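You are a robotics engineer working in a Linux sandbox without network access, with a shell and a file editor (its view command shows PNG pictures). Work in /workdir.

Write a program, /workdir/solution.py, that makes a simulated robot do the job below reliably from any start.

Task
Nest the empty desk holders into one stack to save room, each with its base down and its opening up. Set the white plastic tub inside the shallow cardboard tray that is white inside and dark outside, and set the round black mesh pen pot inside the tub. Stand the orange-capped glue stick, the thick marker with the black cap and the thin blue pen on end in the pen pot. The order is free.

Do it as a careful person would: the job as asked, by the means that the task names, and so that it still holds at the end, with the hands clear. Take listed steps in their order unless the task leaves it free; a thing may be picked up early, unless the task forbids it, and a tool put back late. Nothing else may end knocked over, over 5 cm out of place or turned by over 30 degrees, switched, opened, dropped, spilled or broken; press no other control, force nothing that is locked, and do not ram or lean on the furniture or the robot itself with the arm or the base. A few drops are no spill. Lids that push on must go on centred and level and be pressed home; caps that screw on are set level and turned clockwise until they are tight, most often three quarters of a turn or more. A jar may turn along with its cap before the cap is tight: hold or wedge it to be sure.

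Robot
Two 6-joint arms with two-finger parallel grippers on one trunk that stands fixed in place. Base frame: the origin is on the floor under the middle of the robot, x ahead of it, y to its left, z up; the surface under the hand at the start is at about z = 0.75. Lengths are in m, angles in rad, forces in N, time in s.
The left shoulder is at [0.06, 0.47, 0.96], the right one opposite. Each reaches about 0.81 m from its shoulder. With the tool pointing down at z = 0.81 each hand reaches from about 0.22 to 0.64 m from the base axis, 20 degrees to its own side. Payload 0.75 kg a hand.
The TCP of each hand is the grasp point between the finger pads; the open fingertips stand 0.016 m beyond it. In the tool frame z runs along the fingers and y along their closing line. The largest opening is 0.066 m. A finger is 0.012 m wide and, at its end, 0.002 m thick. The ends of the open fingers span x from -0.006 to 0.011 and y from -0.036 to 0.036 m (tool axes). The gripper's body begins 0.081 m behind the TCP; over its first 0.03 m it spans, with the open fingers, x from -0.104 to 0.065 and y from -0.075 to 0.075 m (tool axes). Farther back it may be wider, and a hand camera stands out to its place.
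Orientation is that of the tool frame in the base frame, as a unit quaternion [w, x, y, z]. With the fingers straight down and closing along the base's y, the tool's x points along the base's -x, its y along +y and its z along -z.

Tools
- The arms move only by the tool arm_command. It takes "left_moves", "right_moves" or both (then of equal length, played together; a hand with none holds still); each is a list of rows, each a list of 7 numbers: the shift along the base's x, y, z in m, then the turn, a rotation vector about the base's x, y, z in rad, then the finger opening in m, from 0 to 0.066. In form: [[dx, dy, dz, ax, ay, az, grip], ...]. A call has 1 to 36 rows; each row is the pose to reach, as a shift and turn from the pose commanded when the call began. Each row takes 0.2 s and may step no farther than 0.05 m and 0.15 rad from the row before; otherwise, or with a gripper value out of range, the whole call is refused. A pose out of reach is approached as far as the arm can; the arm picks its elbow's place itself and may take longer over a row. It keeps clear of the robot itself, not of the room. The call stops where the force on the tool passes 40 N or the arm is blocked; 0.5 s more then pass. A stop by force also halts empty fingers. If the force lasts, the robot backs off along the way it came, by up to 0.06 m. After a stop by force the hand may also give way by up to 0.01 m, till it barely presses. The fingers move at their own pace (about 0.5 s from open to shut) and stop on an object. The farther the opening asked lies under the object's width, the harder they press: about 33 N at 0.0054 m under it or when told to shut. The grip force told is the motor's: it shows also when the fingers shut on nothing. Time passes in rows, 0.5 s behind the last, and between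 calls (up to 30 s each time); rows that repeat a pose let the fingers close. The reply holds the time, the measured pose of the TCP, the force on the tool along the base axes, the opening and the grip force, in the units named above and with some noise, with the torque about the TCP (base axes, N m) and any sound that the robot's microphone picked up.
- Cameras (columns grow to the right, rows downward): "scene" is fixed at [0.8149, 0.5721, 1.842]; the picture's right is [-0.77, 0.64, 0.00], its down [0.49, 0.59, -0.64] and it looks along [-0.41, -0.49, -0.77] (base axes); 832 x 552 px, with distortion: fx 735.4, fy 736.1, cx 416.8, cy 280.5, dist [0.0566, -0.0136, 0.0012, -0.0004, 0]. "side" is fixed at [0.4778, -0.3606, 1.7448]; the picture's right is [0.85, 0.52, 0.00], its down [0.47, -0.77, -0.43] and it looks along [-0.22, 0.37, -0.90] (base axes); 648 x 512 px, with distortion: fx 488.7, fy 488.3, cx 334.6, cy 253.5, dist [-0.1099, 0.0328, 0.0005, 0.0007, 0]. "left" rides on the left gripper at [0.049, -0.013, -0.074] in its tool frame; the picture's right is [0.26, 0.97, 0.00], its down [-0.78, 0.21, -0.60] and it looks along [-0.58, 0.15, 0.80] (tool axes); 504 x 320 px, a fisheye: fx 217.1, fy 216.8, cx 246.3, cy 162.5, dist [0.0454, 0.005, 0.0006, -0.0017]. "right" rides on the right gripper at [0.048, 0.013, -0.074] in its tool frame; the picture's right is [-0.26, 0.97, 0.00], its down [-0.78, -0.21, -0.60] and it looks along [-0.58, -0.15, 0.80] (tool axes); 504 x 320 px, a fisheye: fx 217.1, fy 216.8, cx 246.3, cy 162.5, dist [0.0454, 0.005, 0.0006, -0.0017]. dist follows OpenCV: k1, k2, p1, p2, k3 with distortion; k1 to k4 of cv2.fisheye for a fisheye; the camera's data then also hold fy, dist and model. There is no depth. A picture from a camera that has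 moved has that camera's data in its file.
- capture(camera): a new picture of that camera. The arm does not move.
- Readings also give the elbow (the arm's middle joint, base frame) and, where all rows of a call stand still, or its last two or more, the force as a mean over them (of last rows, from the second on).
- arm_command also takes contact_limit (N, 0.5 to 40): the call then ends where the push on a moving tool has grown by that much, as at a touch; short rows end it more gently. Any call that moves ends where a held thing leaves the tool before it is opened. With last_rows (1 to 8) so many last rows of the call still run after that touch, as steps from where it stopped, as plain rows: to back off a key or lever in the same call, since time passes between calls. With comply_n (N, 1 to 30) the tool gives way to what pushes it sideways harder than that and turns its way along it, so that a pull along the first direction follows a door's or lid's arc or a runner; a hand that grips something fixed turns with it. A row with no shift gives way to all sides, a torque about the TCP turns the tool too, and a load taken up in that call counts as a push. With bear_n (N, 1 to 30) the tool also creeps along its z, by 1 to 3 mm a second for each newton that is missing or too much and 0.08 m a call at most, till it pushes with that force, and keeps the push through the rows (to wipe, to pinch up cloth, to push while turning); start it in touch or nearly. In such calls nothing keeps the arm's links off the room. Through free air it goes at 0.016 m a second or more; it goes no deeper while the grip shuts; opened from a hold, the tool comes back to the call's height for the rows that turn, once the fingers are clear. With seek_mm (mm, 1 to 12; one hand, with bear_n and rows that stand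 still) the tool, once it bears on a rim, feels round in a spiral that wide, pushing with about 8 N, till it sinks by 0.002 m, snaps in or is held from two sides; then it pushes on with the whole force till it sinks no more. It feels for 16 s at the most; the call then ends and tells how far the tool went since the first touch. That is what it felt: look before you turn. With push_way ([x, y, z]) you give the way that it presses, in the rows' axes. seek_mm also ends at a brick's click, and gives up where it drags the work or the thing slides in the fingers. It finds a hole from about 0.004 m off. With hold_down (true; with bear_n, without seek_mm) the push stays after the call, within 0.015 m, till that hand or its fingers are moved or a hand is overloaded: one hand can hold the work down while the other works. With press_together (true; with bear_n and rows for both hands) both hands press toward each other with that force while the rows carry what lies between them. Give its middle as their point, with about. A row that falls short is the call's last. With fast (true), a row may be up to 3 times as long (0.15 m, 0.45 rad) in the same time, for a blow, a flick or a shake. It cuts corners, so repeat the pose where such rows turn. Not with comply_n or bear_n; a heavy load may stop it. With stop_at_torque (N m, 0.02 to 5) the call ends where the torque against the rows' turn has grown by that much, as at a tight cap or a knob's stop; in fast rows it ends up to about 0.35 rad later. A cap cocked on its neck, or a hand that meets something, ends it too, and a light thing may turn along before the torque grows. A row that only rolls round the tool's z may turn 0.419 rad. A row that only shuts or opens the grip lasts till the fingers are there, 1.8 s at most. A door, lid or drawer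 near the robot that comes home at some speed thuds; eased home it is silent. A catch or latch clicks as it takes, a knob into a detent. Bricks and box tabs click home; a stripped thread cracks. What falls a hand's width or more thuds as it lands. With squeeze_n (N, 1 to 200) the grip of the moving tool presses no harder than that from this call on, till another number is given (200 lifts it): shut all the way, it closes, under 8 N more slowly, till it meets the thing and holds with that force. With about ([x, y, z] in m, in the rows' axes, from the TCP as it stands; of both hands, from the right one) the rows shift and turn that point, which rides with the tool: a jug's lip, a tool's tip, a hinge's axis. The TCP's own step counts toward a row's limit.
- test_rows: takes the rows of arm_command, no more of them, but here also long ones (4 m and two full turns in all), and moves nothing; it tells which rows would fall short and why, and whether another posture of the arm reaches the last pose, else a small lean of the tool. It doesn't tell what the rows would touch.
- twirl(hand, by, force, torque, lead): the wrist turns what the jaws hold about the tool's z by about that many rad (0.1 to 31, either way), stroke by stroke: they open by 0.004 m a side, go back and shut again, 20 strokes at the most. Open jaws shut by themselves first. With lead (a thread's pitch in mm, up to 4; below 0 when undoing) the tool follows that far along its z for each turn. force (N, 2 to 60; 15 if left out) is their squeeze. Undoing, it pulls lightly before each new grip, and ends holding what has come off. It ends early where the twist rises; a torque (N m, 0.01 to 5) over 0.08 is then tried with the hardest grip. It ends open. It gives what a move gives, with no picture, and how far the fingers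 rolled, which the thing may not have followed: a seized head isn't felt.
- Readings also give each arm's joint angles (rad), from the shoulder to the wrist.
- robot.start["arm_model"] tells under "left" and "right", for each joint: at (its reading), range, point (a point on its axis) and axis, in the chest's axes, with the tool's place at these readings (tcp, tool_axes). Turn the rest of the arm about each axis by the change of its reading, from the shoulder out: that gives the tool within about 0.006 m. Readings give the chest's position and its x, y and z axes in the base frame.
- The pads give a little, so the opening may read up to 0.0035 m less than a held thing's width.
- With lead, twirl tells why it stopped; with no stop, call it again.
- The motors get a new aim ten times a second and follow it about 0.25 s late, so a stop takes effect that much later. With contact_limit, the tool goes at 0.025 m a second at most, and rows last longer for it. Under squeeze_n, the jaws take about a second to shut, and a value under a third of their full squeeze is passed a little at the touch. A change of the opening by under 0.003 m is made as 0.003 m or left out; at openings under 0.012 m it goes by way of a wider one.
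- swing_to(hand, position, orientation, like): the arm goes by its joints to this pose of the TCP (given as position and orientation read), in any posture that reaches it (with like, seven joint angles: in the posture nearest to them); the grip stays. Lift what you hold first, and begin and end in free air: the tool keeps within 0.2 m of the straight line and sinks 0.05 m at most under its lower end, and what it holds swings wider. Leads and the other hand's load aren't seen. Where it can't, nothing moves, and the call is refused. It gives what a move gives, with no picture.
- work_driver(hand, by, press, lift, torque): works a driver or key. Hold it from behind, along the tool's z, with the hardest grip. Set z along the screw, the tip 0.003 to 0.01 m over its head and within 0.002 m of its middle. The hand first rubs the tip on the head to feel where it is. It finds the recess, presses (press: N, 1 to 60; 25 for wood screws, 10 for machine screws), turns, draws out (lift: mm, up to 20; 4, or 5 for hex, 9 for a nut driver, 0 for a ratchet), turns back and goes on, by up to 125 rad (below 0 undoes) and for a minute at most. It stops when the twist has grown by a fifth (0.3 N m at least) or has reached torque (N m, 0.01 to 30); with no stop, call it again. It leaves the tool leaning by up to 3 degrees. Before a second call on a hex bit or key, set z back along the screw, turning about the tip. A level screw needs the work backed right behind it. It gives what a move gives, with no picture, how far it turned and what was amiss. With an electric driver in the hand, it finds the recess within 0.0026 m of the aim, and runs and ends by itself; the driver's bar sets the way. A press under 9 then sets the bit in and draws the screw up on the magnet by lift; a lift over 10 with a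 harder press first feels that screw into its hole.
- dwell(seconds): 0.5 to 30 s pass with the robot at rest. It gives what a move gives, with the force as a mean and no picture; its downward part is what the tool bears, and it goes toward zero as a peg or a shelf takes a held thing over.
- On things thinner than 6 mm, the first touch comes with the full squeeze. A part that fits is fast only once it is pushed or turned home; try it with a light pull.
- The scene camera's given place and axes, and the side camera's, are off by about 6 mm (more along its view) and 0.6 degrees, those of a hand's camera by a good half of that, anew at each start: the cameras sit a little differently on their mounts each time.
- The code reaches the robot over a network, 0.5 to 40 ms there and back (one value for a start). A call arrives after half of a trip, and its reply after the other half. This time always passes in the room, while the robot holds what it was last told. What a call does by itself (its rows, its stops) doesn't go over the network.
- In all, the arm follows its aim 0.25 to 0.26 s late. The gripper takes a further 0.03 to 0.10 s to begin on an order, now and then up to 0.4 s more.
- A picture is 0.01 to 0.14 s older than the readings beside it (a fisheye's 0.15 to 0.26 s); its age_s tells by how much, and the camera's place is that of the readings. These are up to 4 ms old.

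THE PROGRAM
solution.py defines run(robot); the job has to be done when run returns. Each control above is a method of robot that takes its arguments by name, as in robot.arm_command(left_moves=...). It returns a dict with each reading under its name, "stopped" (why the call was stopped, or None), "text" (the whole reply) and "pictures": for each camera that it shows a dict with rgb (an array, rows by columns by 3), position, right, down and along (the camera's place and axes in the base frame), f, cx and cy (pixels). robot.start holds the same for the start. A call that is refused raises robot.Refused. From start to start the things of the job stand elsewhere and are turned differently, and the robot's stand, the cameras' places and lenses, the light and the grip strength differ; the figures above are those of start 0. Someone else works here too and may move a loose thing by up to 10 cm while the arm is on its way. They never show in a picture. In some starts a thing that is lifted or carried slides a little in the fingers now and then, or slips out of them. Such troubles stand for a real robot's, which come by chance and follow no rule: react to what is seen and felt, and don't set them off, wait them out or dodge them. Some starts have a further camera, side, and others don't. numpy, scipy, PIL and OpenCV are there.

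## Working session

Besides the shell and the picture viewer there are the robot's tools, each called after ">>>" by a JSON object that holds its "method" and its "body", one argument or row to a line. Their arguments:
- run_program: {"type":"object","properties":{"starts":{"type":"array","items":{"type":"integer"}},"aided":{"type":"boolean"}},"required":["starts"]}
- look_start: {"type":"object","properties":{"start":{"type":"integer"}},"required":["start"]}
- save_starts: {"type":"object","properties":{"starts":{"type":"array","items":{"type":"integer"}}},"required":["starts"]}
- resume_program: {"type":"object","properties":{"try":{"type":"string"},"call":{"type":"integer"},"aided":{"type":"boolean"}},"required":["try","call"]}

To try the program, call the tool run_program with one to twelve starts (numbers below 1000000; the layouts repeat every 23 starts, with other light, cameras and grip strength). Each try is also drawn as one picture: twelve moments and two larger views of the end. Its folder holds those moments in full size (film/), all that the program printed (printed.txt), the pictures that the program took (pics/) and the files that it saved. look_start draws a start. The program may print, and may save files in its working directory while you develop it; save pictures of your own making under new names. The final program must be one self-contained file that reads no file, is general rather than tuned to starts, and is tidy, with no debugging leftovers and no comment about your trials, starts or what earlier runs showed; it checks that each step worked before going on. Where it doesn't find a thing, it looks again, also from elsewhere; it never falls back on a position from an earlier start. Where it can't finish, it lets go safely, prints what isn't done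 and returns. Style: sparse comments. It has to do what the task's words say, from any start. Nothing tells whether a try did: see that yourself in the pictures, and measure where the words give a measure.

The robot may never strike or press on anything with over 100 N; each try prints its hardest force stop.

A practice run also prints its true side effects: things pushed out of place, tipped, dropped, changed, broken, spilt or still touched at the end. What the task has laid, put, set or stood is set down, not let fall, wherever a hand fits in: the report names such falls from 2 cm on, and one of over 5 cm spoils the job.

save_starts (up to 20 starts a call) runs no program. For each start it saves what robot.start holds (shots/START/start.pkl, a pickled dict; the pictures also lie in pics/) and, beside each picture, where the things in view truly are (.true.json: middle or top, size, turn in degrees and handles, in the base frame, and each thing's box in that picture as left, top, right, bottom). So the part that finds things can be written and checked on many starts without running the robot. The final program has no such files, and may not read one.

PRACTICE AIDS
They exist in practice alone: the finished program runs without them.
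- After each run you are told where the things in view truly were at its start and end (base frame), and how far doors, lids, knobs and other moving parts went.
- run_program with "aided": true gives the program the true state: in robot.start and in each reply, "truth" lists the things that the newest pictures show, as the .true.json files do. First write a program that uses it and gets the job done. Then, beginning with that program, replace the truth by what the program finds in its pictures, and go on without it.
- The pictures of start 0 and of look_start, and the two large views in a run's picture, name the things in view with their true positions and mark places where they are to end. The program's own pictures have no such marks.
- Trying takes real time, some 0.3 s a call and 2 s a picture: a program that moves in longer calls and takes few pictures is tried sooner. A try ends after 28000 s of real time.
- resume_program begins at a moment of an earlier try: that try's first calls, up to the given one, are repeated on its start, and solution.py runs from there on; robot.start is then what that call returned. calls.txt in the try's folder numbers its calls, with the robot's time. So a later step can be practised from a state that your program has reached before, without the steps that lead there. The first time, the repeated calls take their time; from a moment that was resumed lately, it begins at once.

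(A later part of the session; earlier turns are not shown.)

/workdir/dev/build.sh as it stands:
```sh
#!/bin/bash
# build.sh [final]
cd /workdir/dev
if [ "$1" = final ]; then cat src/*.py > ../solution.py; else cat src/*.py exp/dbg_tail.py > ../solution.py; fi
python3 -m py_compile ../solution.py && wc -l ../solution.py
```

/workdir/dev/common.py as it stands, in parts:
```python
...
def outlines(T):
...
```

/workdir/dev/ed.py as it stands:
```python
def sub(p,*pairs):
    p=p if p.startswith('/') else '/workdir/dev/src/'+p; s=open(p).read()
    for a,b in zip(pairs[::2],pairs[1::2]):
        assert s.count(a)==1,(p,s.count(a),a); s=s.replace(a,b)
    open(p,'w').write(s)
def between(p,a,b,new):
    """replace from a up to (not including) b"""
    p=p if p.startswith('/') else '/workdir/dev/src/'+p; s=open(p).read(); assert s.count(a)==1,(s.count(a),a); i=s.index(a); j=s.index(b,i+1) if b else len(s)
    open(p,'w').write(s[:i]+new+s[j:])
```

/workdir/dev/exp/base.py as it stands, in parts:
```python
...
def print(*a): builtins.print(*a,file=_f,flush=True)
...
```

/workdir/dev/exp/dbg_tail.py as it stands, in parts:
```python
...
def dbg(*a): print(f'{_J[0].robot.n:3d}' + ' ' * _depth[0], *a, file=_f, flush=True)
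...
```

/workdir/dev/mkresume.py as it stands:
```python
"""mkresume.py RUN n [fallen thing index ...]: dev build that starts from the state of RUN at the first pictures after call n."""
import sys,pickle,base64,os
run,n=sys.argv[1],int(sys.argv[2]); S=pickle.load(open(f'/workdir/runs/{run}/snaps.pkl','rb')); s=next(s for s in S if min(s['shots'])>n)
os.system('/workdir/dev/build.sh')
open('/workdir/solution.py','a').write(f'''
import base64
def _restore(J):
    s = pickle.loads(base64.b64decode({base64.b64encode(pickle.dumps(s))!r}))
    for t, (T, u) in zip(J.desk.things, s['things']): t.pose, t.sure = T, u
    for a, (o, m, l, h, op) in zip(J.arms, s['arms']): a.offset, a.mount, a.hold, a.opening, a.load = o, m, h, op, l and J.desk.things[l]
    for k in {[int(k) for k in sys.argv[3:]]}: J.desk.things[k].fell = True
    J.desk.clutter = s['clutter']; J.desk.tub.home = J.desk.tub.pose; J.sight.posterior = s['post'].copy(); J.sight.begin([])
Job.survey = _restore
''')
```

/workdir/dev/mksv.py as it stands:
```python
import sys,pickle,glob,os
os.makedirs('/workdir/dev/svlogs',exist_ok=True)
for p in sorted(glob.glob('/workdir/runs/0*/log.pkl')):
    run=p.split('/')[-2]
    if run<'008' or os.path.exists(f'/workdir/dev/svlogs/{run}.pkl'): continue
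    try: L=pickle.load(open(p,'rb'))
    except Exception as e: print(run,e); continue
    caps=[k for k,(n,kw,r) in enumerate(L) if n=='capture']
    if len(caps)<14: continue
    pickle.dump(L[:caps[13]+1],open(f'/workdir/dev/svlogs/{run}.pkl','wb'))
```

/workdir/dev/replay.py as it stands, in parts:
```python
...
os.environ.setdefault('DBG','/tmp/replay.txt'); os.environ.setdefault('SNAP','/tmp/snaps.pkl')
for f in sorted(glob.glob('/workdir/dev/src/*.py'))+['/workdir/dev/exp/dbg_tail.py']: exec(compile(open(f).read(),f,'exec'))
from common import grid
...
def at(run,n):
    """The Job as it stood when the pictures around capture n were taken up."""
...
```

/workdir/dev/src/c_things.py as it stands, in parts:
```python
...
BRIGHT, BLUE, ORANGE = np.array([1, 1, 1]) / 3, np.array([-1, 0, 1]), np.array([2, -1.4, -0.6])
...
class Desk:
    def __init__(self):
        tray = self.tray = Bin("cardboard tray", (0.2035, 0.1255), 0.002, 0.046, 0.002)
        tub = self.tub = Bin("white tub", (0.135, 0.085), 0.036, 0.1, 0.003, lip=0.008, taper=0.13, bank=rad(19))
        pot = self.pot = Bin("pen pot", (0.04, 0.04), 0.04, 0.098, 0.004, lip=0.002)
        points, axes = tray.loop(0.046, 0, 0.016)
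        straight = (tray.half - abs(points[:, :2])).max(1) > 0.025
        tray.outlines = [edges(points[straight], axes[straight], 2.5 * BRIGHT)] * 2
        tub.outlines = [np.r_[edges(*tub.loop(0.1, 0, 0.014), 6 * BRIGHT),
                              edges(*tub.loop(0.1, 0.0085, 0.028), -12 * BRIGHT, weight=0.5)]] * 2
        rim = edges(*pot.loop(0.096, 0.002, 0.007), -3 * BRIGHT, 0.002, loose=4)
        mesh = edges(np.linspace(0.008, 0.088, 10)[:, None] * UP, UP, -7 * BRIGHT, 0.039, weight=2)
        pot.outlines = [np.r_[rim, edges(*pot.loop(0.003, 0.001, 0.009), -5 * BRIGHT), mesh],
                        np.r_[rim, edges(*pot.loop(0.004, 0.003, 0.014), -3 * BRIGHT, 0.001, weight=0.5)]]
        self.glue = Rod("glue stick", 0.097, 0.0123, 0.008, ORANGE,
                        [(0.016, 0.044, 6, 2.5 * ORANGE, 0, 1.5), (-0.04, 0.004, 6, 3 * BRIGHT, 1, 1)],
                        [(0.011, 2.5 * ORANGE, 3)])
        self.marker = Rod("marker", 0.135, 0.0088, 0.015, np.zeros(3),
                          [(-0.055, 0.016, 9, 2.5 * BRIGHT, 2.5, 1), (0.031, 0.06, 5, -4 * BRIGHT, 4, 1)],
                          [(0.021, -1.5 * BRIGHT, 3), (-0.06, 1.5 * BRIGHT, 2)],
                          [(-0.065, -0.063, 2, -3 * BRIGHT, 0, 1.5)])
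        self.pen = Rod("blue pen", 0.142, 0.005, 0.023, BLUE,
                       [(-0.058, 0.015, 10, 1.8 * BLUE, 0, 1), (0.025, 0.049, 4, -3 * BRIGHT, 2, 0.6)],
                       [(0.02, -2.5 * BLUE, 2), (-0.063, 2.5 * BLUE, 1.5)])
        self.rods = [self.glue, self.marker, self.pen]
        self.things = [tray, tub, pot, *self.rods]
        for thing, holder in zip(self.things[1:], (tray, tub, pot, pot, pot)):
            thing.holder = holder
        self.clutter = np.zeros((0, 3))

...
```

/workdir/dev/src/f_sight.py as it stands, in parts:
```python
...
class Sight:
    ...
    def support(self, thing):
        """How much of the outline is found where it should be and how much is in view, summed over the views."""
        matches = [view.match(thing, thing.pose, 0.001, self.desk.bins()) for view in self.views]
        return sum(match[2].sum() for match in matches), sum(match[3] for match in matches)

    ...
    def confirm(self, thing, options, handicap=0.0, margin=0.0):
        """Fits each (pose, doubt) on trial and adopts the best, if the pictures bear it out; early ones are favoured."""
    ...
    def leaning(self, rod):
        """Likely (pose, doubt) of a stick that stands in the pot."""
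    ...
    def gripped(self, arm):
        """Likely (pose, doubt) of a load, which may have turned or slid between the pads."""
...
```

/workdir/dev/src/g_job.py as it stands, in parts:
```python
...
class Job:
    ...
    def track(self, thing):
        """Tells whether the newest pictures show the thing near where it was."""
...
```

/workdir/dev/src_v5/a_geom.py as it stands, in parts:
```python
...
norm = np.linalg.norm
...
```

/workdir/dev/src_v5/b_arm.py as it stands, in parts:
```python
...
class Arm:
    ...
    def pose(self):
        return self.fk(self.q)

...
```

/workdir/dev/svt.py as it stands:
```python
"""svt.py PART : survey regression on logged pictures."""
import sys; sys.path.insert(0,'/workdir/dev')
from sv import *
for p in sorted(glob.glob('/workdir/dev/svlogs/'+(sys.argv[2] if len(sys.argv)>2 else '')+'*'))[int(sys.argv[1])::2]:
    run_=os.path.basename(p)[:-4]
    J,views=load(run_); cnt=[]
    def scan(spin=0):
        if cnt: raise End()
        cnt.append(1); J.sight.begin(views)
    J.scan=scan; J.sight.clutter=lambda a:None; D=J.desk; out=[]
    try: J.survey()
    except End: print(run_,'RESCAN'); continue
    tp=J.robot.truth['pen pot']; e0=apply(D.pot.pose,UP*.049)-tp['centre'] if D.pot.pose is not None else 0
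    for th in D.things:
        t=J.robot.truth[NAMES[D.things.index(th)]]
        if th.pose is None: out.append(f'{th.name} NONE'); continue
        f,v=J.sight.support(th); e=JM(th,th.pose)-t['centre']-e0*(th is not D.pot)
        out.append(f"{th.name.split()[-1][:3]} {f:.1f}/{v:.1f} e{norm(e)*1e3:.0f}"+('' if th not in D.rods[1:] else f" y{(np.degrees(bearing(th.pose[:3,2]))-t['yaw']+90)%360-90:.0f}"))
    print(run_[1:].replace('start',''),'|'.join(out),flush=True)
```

View /workdir/view/a.png

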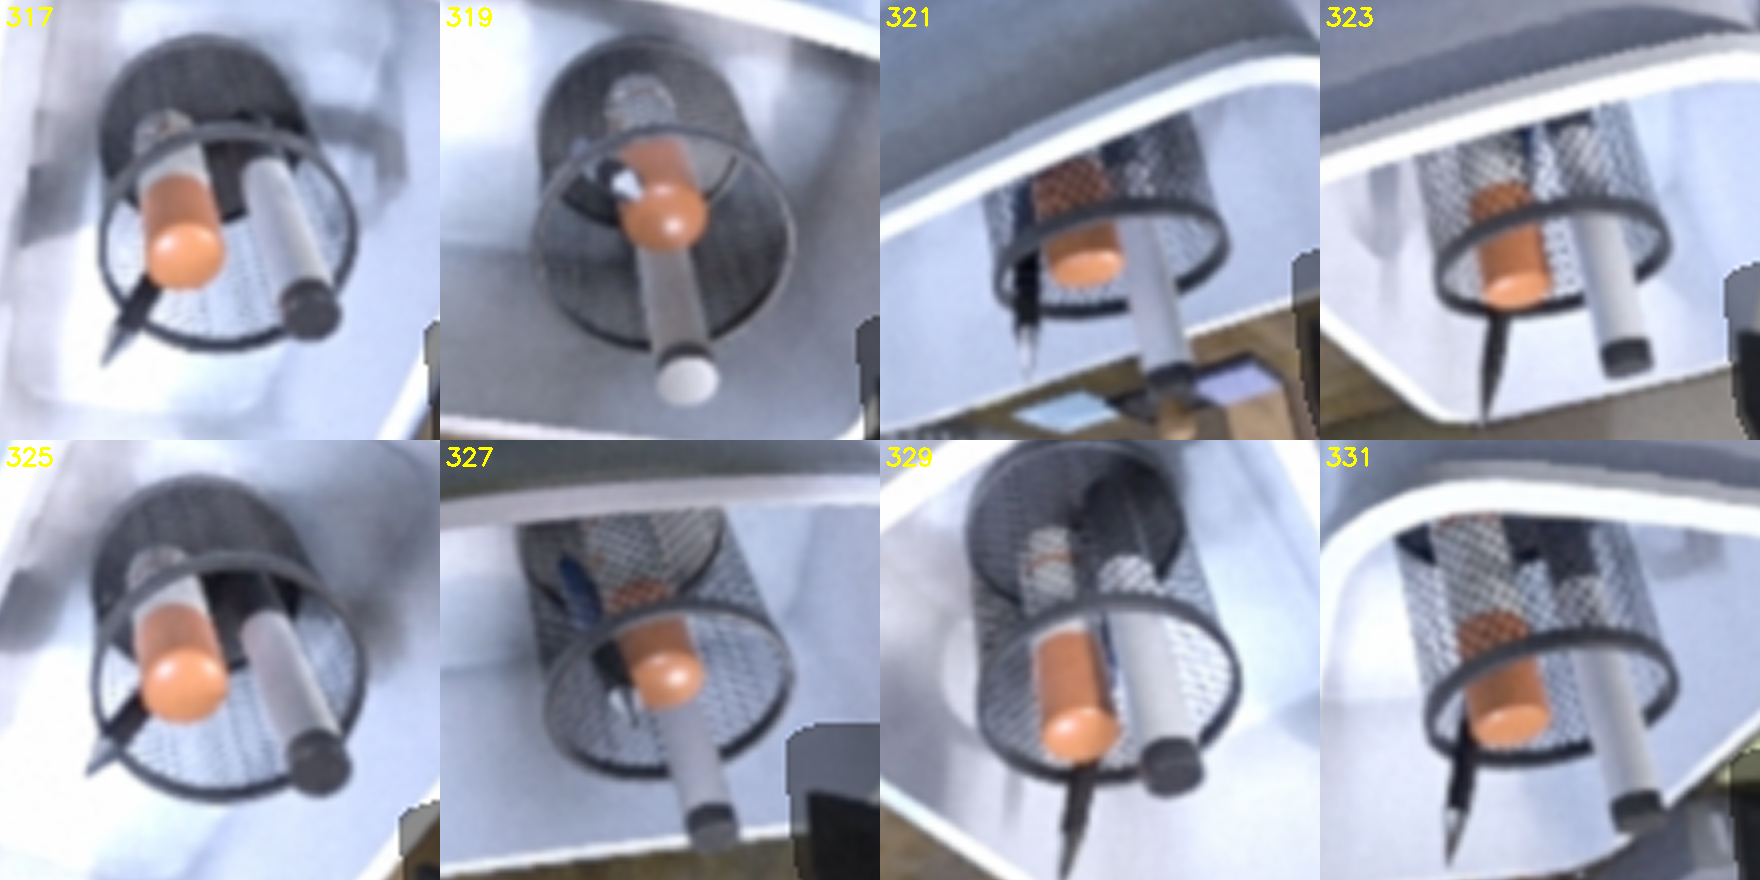

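```bash
cd /workdir/dev; cat pt.py; python3 - <<'E'
from ed import *
sub('c_things.py','''                       [(0.02, -2.5 * BLUE, 2), (-0.063, 2.5 * BLUE, 1.5)])
''','''                       [(0.02, -2.5 * BLUE, 2), (-0.063, 2.5 * BLUE, 1.5)],
                       [(0.028, 0.052, 4, -3 * BRIGHT, 0, 1.5)])
''')
E
cat > /tmp/a8.py <<'E'
import sys; sys.path.insert(0,'/workdir/dev')
from replay import *
for p in sorted(glob.glob('/workdir/runs/01[5-7]*/log.pkl'))[int(sys.argv[1])::2]:
    run=p.split('/')[-2]; lines=open(f'/workdir/runs/{run}/dbg.txt').read().split('\n'); out=[]
    ins=[int(l[:3]) for l in lines if 'inspect' in l and 'blue pen' in l]; tr=[int(l[:3]) for l in lines if ('track' in l or 'seek' in l) and 'blue pen' in l]
    if not ins: continue
    for n in ins[-1:]+[n for n in tr if n>ins[-1]]:
        for old in (1,0):
            J=at(run,n); D=J.desk
            if old: D.pen.outlines=[D.pen.outlines[0]]*2
            J.track(D.pot); arm=next((a for a in J.arms if a.load),None)
            r=J.sight.confirm(D.pen,J.sight.gripped(arm) if arm else J.sight.leaning(D.pen),handicap=.08*bool(arm))
            t=J.robot.truth; e=D.pen.pose[:3,3]-t['pen']['centre']-(JM(D.pot,D.pot.pose)-t['pen pot']['centre']); f,v=J.sight.support(D.pen)
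            out.append(f"{'T' if r else 'F'}{f:.1f}/{v:.1f} e{norm(e)*1e3:.0f}"+('' if old else ' |'))
    print(run[1:].replace('start',''),'up' if D.pen.pose[2,2]>0 else 'dn',*out,flush=True)
E
(python3 /tmp/a8.py 0 > /tmp/o0 & python3 /tmp/a8.py 1 > /tmp/o1; wait); sort /tmp/o0 /tmp/o1
```

```text
"""pt.py PREFIX.. : track potted rods in logged after-release and review views."""
import sys,re; sys.path.insert(0,'/workdir/dev')
from replay import *
import glob
res={}
for run_ in sorted(os.path.basename(p) for pre in sys.argv[1:] for p in glob.glob(f'/workdir/runs/{pre}*')):
    txt=open(f'/workdir/runs/{run_}/dbg.txt').read(); out=[]
    ns=sorted({int(m) for m in re.findall(r'^ *(\d+) +track \w+ marker @\[ *\d+ +-?\d+ +8[123]\d\]',txt,re.M)})[:2]
    for n in ns[1:]:
        J=at(run_,n); D=J.desk
        if not D.marker.placed: continue
        for t in D.things[:3]: J.track(t)
        for th in D.rods[1:]:
            if th.placed:
                r=J.track(th); f,v=J.sight.support(th); t=J.robot.truth[NAMES[D.things.index(th)]]; tp=J.robot.truth['pen pot']
                e=(th.pose[:3,3]-t['centre'])-(apply(D.pot.pose,UP*.049)-tp['centre'])
                out.append(f"{n}:{th.name[0]}{'+' if r else '-'}{'' if th.placed else 'X'} {f:.2f}/{v:.2f} e{norm(e)*1e3:.0f}")
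    print(run_[2:].replace('start',''),' | '.join(out),flush=True)
15_85 dn T1.3/1.5 e1 T1.5/1.7 e1 | T0.3/1.0 e13 T0.3/0.6 e4 | T1.5/2.8 e3 T1.1/2.6 e10 |
15_86 up T1.9/2.4 e2 T1.5/1.9 e2 | T0.5/0.6 e6 T0.7/0.9 e2 | T1.1/2.1 e2 T1.9/2.6 e2 |
15_89 dn T1.2/1.3 e3 T1.5/1.5 e3 | T0.4/0.7 e2 T0.3/0.6 e2 | T1.0/2.2 e12 T0.8/2.0 e18 |
15_90 dn T1.2/1.3 e2 T1.2/1.5 e2 | T0.5/0.7 e16 T0.3/0.4 e2 | T1.5/2.6 e3 T1.1/2.1 e3 |
15_91 dn T1.7/1.8 e3 T1.7/1.9 e3 | T0.6/0.9 e4 T0.5/0.6 e4 | T2.0/2.8 e3 T1.5/2.1 e3 |
16_92 dn T1.4/1.6 e3 T1.5/1.7 e3 | T1.7/3.3 e7 T1.4/2.7 e8 |
16_94 dn T1.2/1.3 e2 T1.4/1.5 e2 | T1.5/2.3 e4 T1.1/1.7 e4 |
16_95 up T1.4/1.8 e5 T1.1/1.4 e5 | T0.9/1.8 e1 T1.5/2.4 e0 |
16_99 up T1.2/1.5 e3 T1.0/1.2 e3 | F0.1/2.9 e31 T1.1/2.8 e8 |
17_101 up T1.4/1.8 e1 T1.1/1.4 e2 | T0.7/1.7 e2 T1.4/2.1 e2 |
17_102 dn T1.2/1.2 e2 T1.3/1.4 e2 | T1.5/3.0 e3 T1.1/2.3 e4 |
17_103 up T1.5/1.8 e2 T1.2/1.4 e2 | T1.1/2.3 e3 T1.6/2.8 e4 |
17_104 dn T1.4/1.6 e2 T1.5/1.7 e2 | T1.2/3.1 e3 T1.0/2.9 e29 |
17_105 up T1.4/1.5 e3 T1.1/1.2 e3 | T1.1/2.6 e4 T1.6/3.0 e3 |
17_106 up T1.5/1.6 e2 T1.1/1.3 e2 | F0.1/2.8 e29 T1.4/2.8 e6 |
17_107 up T1.5/1.8 e1 T1.3/1.5 e1 | T0.6/1.8 e7 T1.3/2.3 e9 |
17_108 dn T1.4/1.6 e2 T1.5/1.7 e1 | T1.9/2.7 e2 T1.5/2.1 e2 |
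17_109 up T2.0/2.4 e3 T1.6/1.9 e3 | T1.0/1.6 e3 T1.6/2.7 e8 |
17_111 up T1.5/1.8 e2 T1.2/1.4 e2 | F0.0/2.8 e19 T1.1/2.1 e10 | T0.7/2.3 e21 T1.6/2.8 e9 | T0.7/2.2 e1 T1.4/2.2 e8 |
17_112 dn T1.3/1.5 e3 T1.5/1.6 e3 | F0.1/3.4 e29 T0.5/1.7 e4 |
```

```bash
cd /workdir; for f in $(grep -l "slipped" runs/*/dbg.txt); do echo "# $f"; grep -A40 "slipped" $f | grep "slipped\|seek\|find .*@" | grep -v "find" | head -4 | cut -c1-130; done
```

```text
# runs/010_start70/dbg.txt
 61   TROUBLE slide the pen pot slipped out of the fingers
# runs/012_start78/dbg.txt
143    TROUBLE go the marker slipped out of the fingers
152   seek True marker @[518 220 758] lean 90 sup 2.04/2.41 err [-1 -2 -1] tilt 18 
177   seek True marker @[518 219 758] lean 90 sup 3.64/4.00 err [-1 -3 -1] tilt 18 
# runs/013_start70/dbg.txt
224    TROUBLE go the blue pen slipped out of the fingers
233   seek True blue pen @[414 202 755] lean 90 sup 3.57/4.00 err [ 6 -5  1] tilt 36 
# runs/013_start75/dbg.txt
 74    TROUBLE go the pen pot slipped out of the fingers
 83   seek True pen pot @[355 112 792] lean 90 sup 0.67/1.52 err [ 15  -4 -37] tilt 33 
# runs/013_start78/dbg.txt
146    TROUBLE go the marker slipped out of the fingers
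155   seek True marker @[556 200 758] lean 90 sup 2.90/3.18 err [-1 -2 -1] tilt 0 
# runs/015_start88/dbg.txt
152    TROUBLE slide the marker slipped out of the fingers
161   seek True marker @[547 143 758] lean 90 sup 3.81/4.00 err [-9  3 -1] tilt 0 
# runs/017_start101/dbg.txt
163     TROUBLE slide the marker slipped out of the fingers
171    seek True marker @[590 190 759] lean 89 sup 3.84/4.00 err [0 1 0] tilt 0 
184    seek True marker @[666 163 758] lean 90 sup 3.89/4.00 err [ 1 -1 -1] tilt 0 
# runs/017_start105/dbg.txt
231     TROUBLE go the blue pen slipped out of the fingers
240    seek True blue pen @[410 365 755] lean 90 sup 3.28/4.00 err [-8 -3  0] tilt 18 
# runs/017_start113/dbg.txt
 83     TROUBLE slide the pen pot slipped out of the fingers
 93    seek True pen pot @[254 261 799] lean 0 sup 2.86/4.00 err [ 4 -2  0] tilt 0 
105     TROUBLE go the pen pot slipped out of the fingers
114    seek True pen pot @[365 368 789] lean 90 sup 1.50/3.15 err [ 3 -6 -1] tilt 90 
```

```bash
cd /workdir/dev; ./build.sh
df -h /workdir | tail -1
```

```text
1593 ../solution.py
/dev/vda        252G  4.2G   77G   6% /
```

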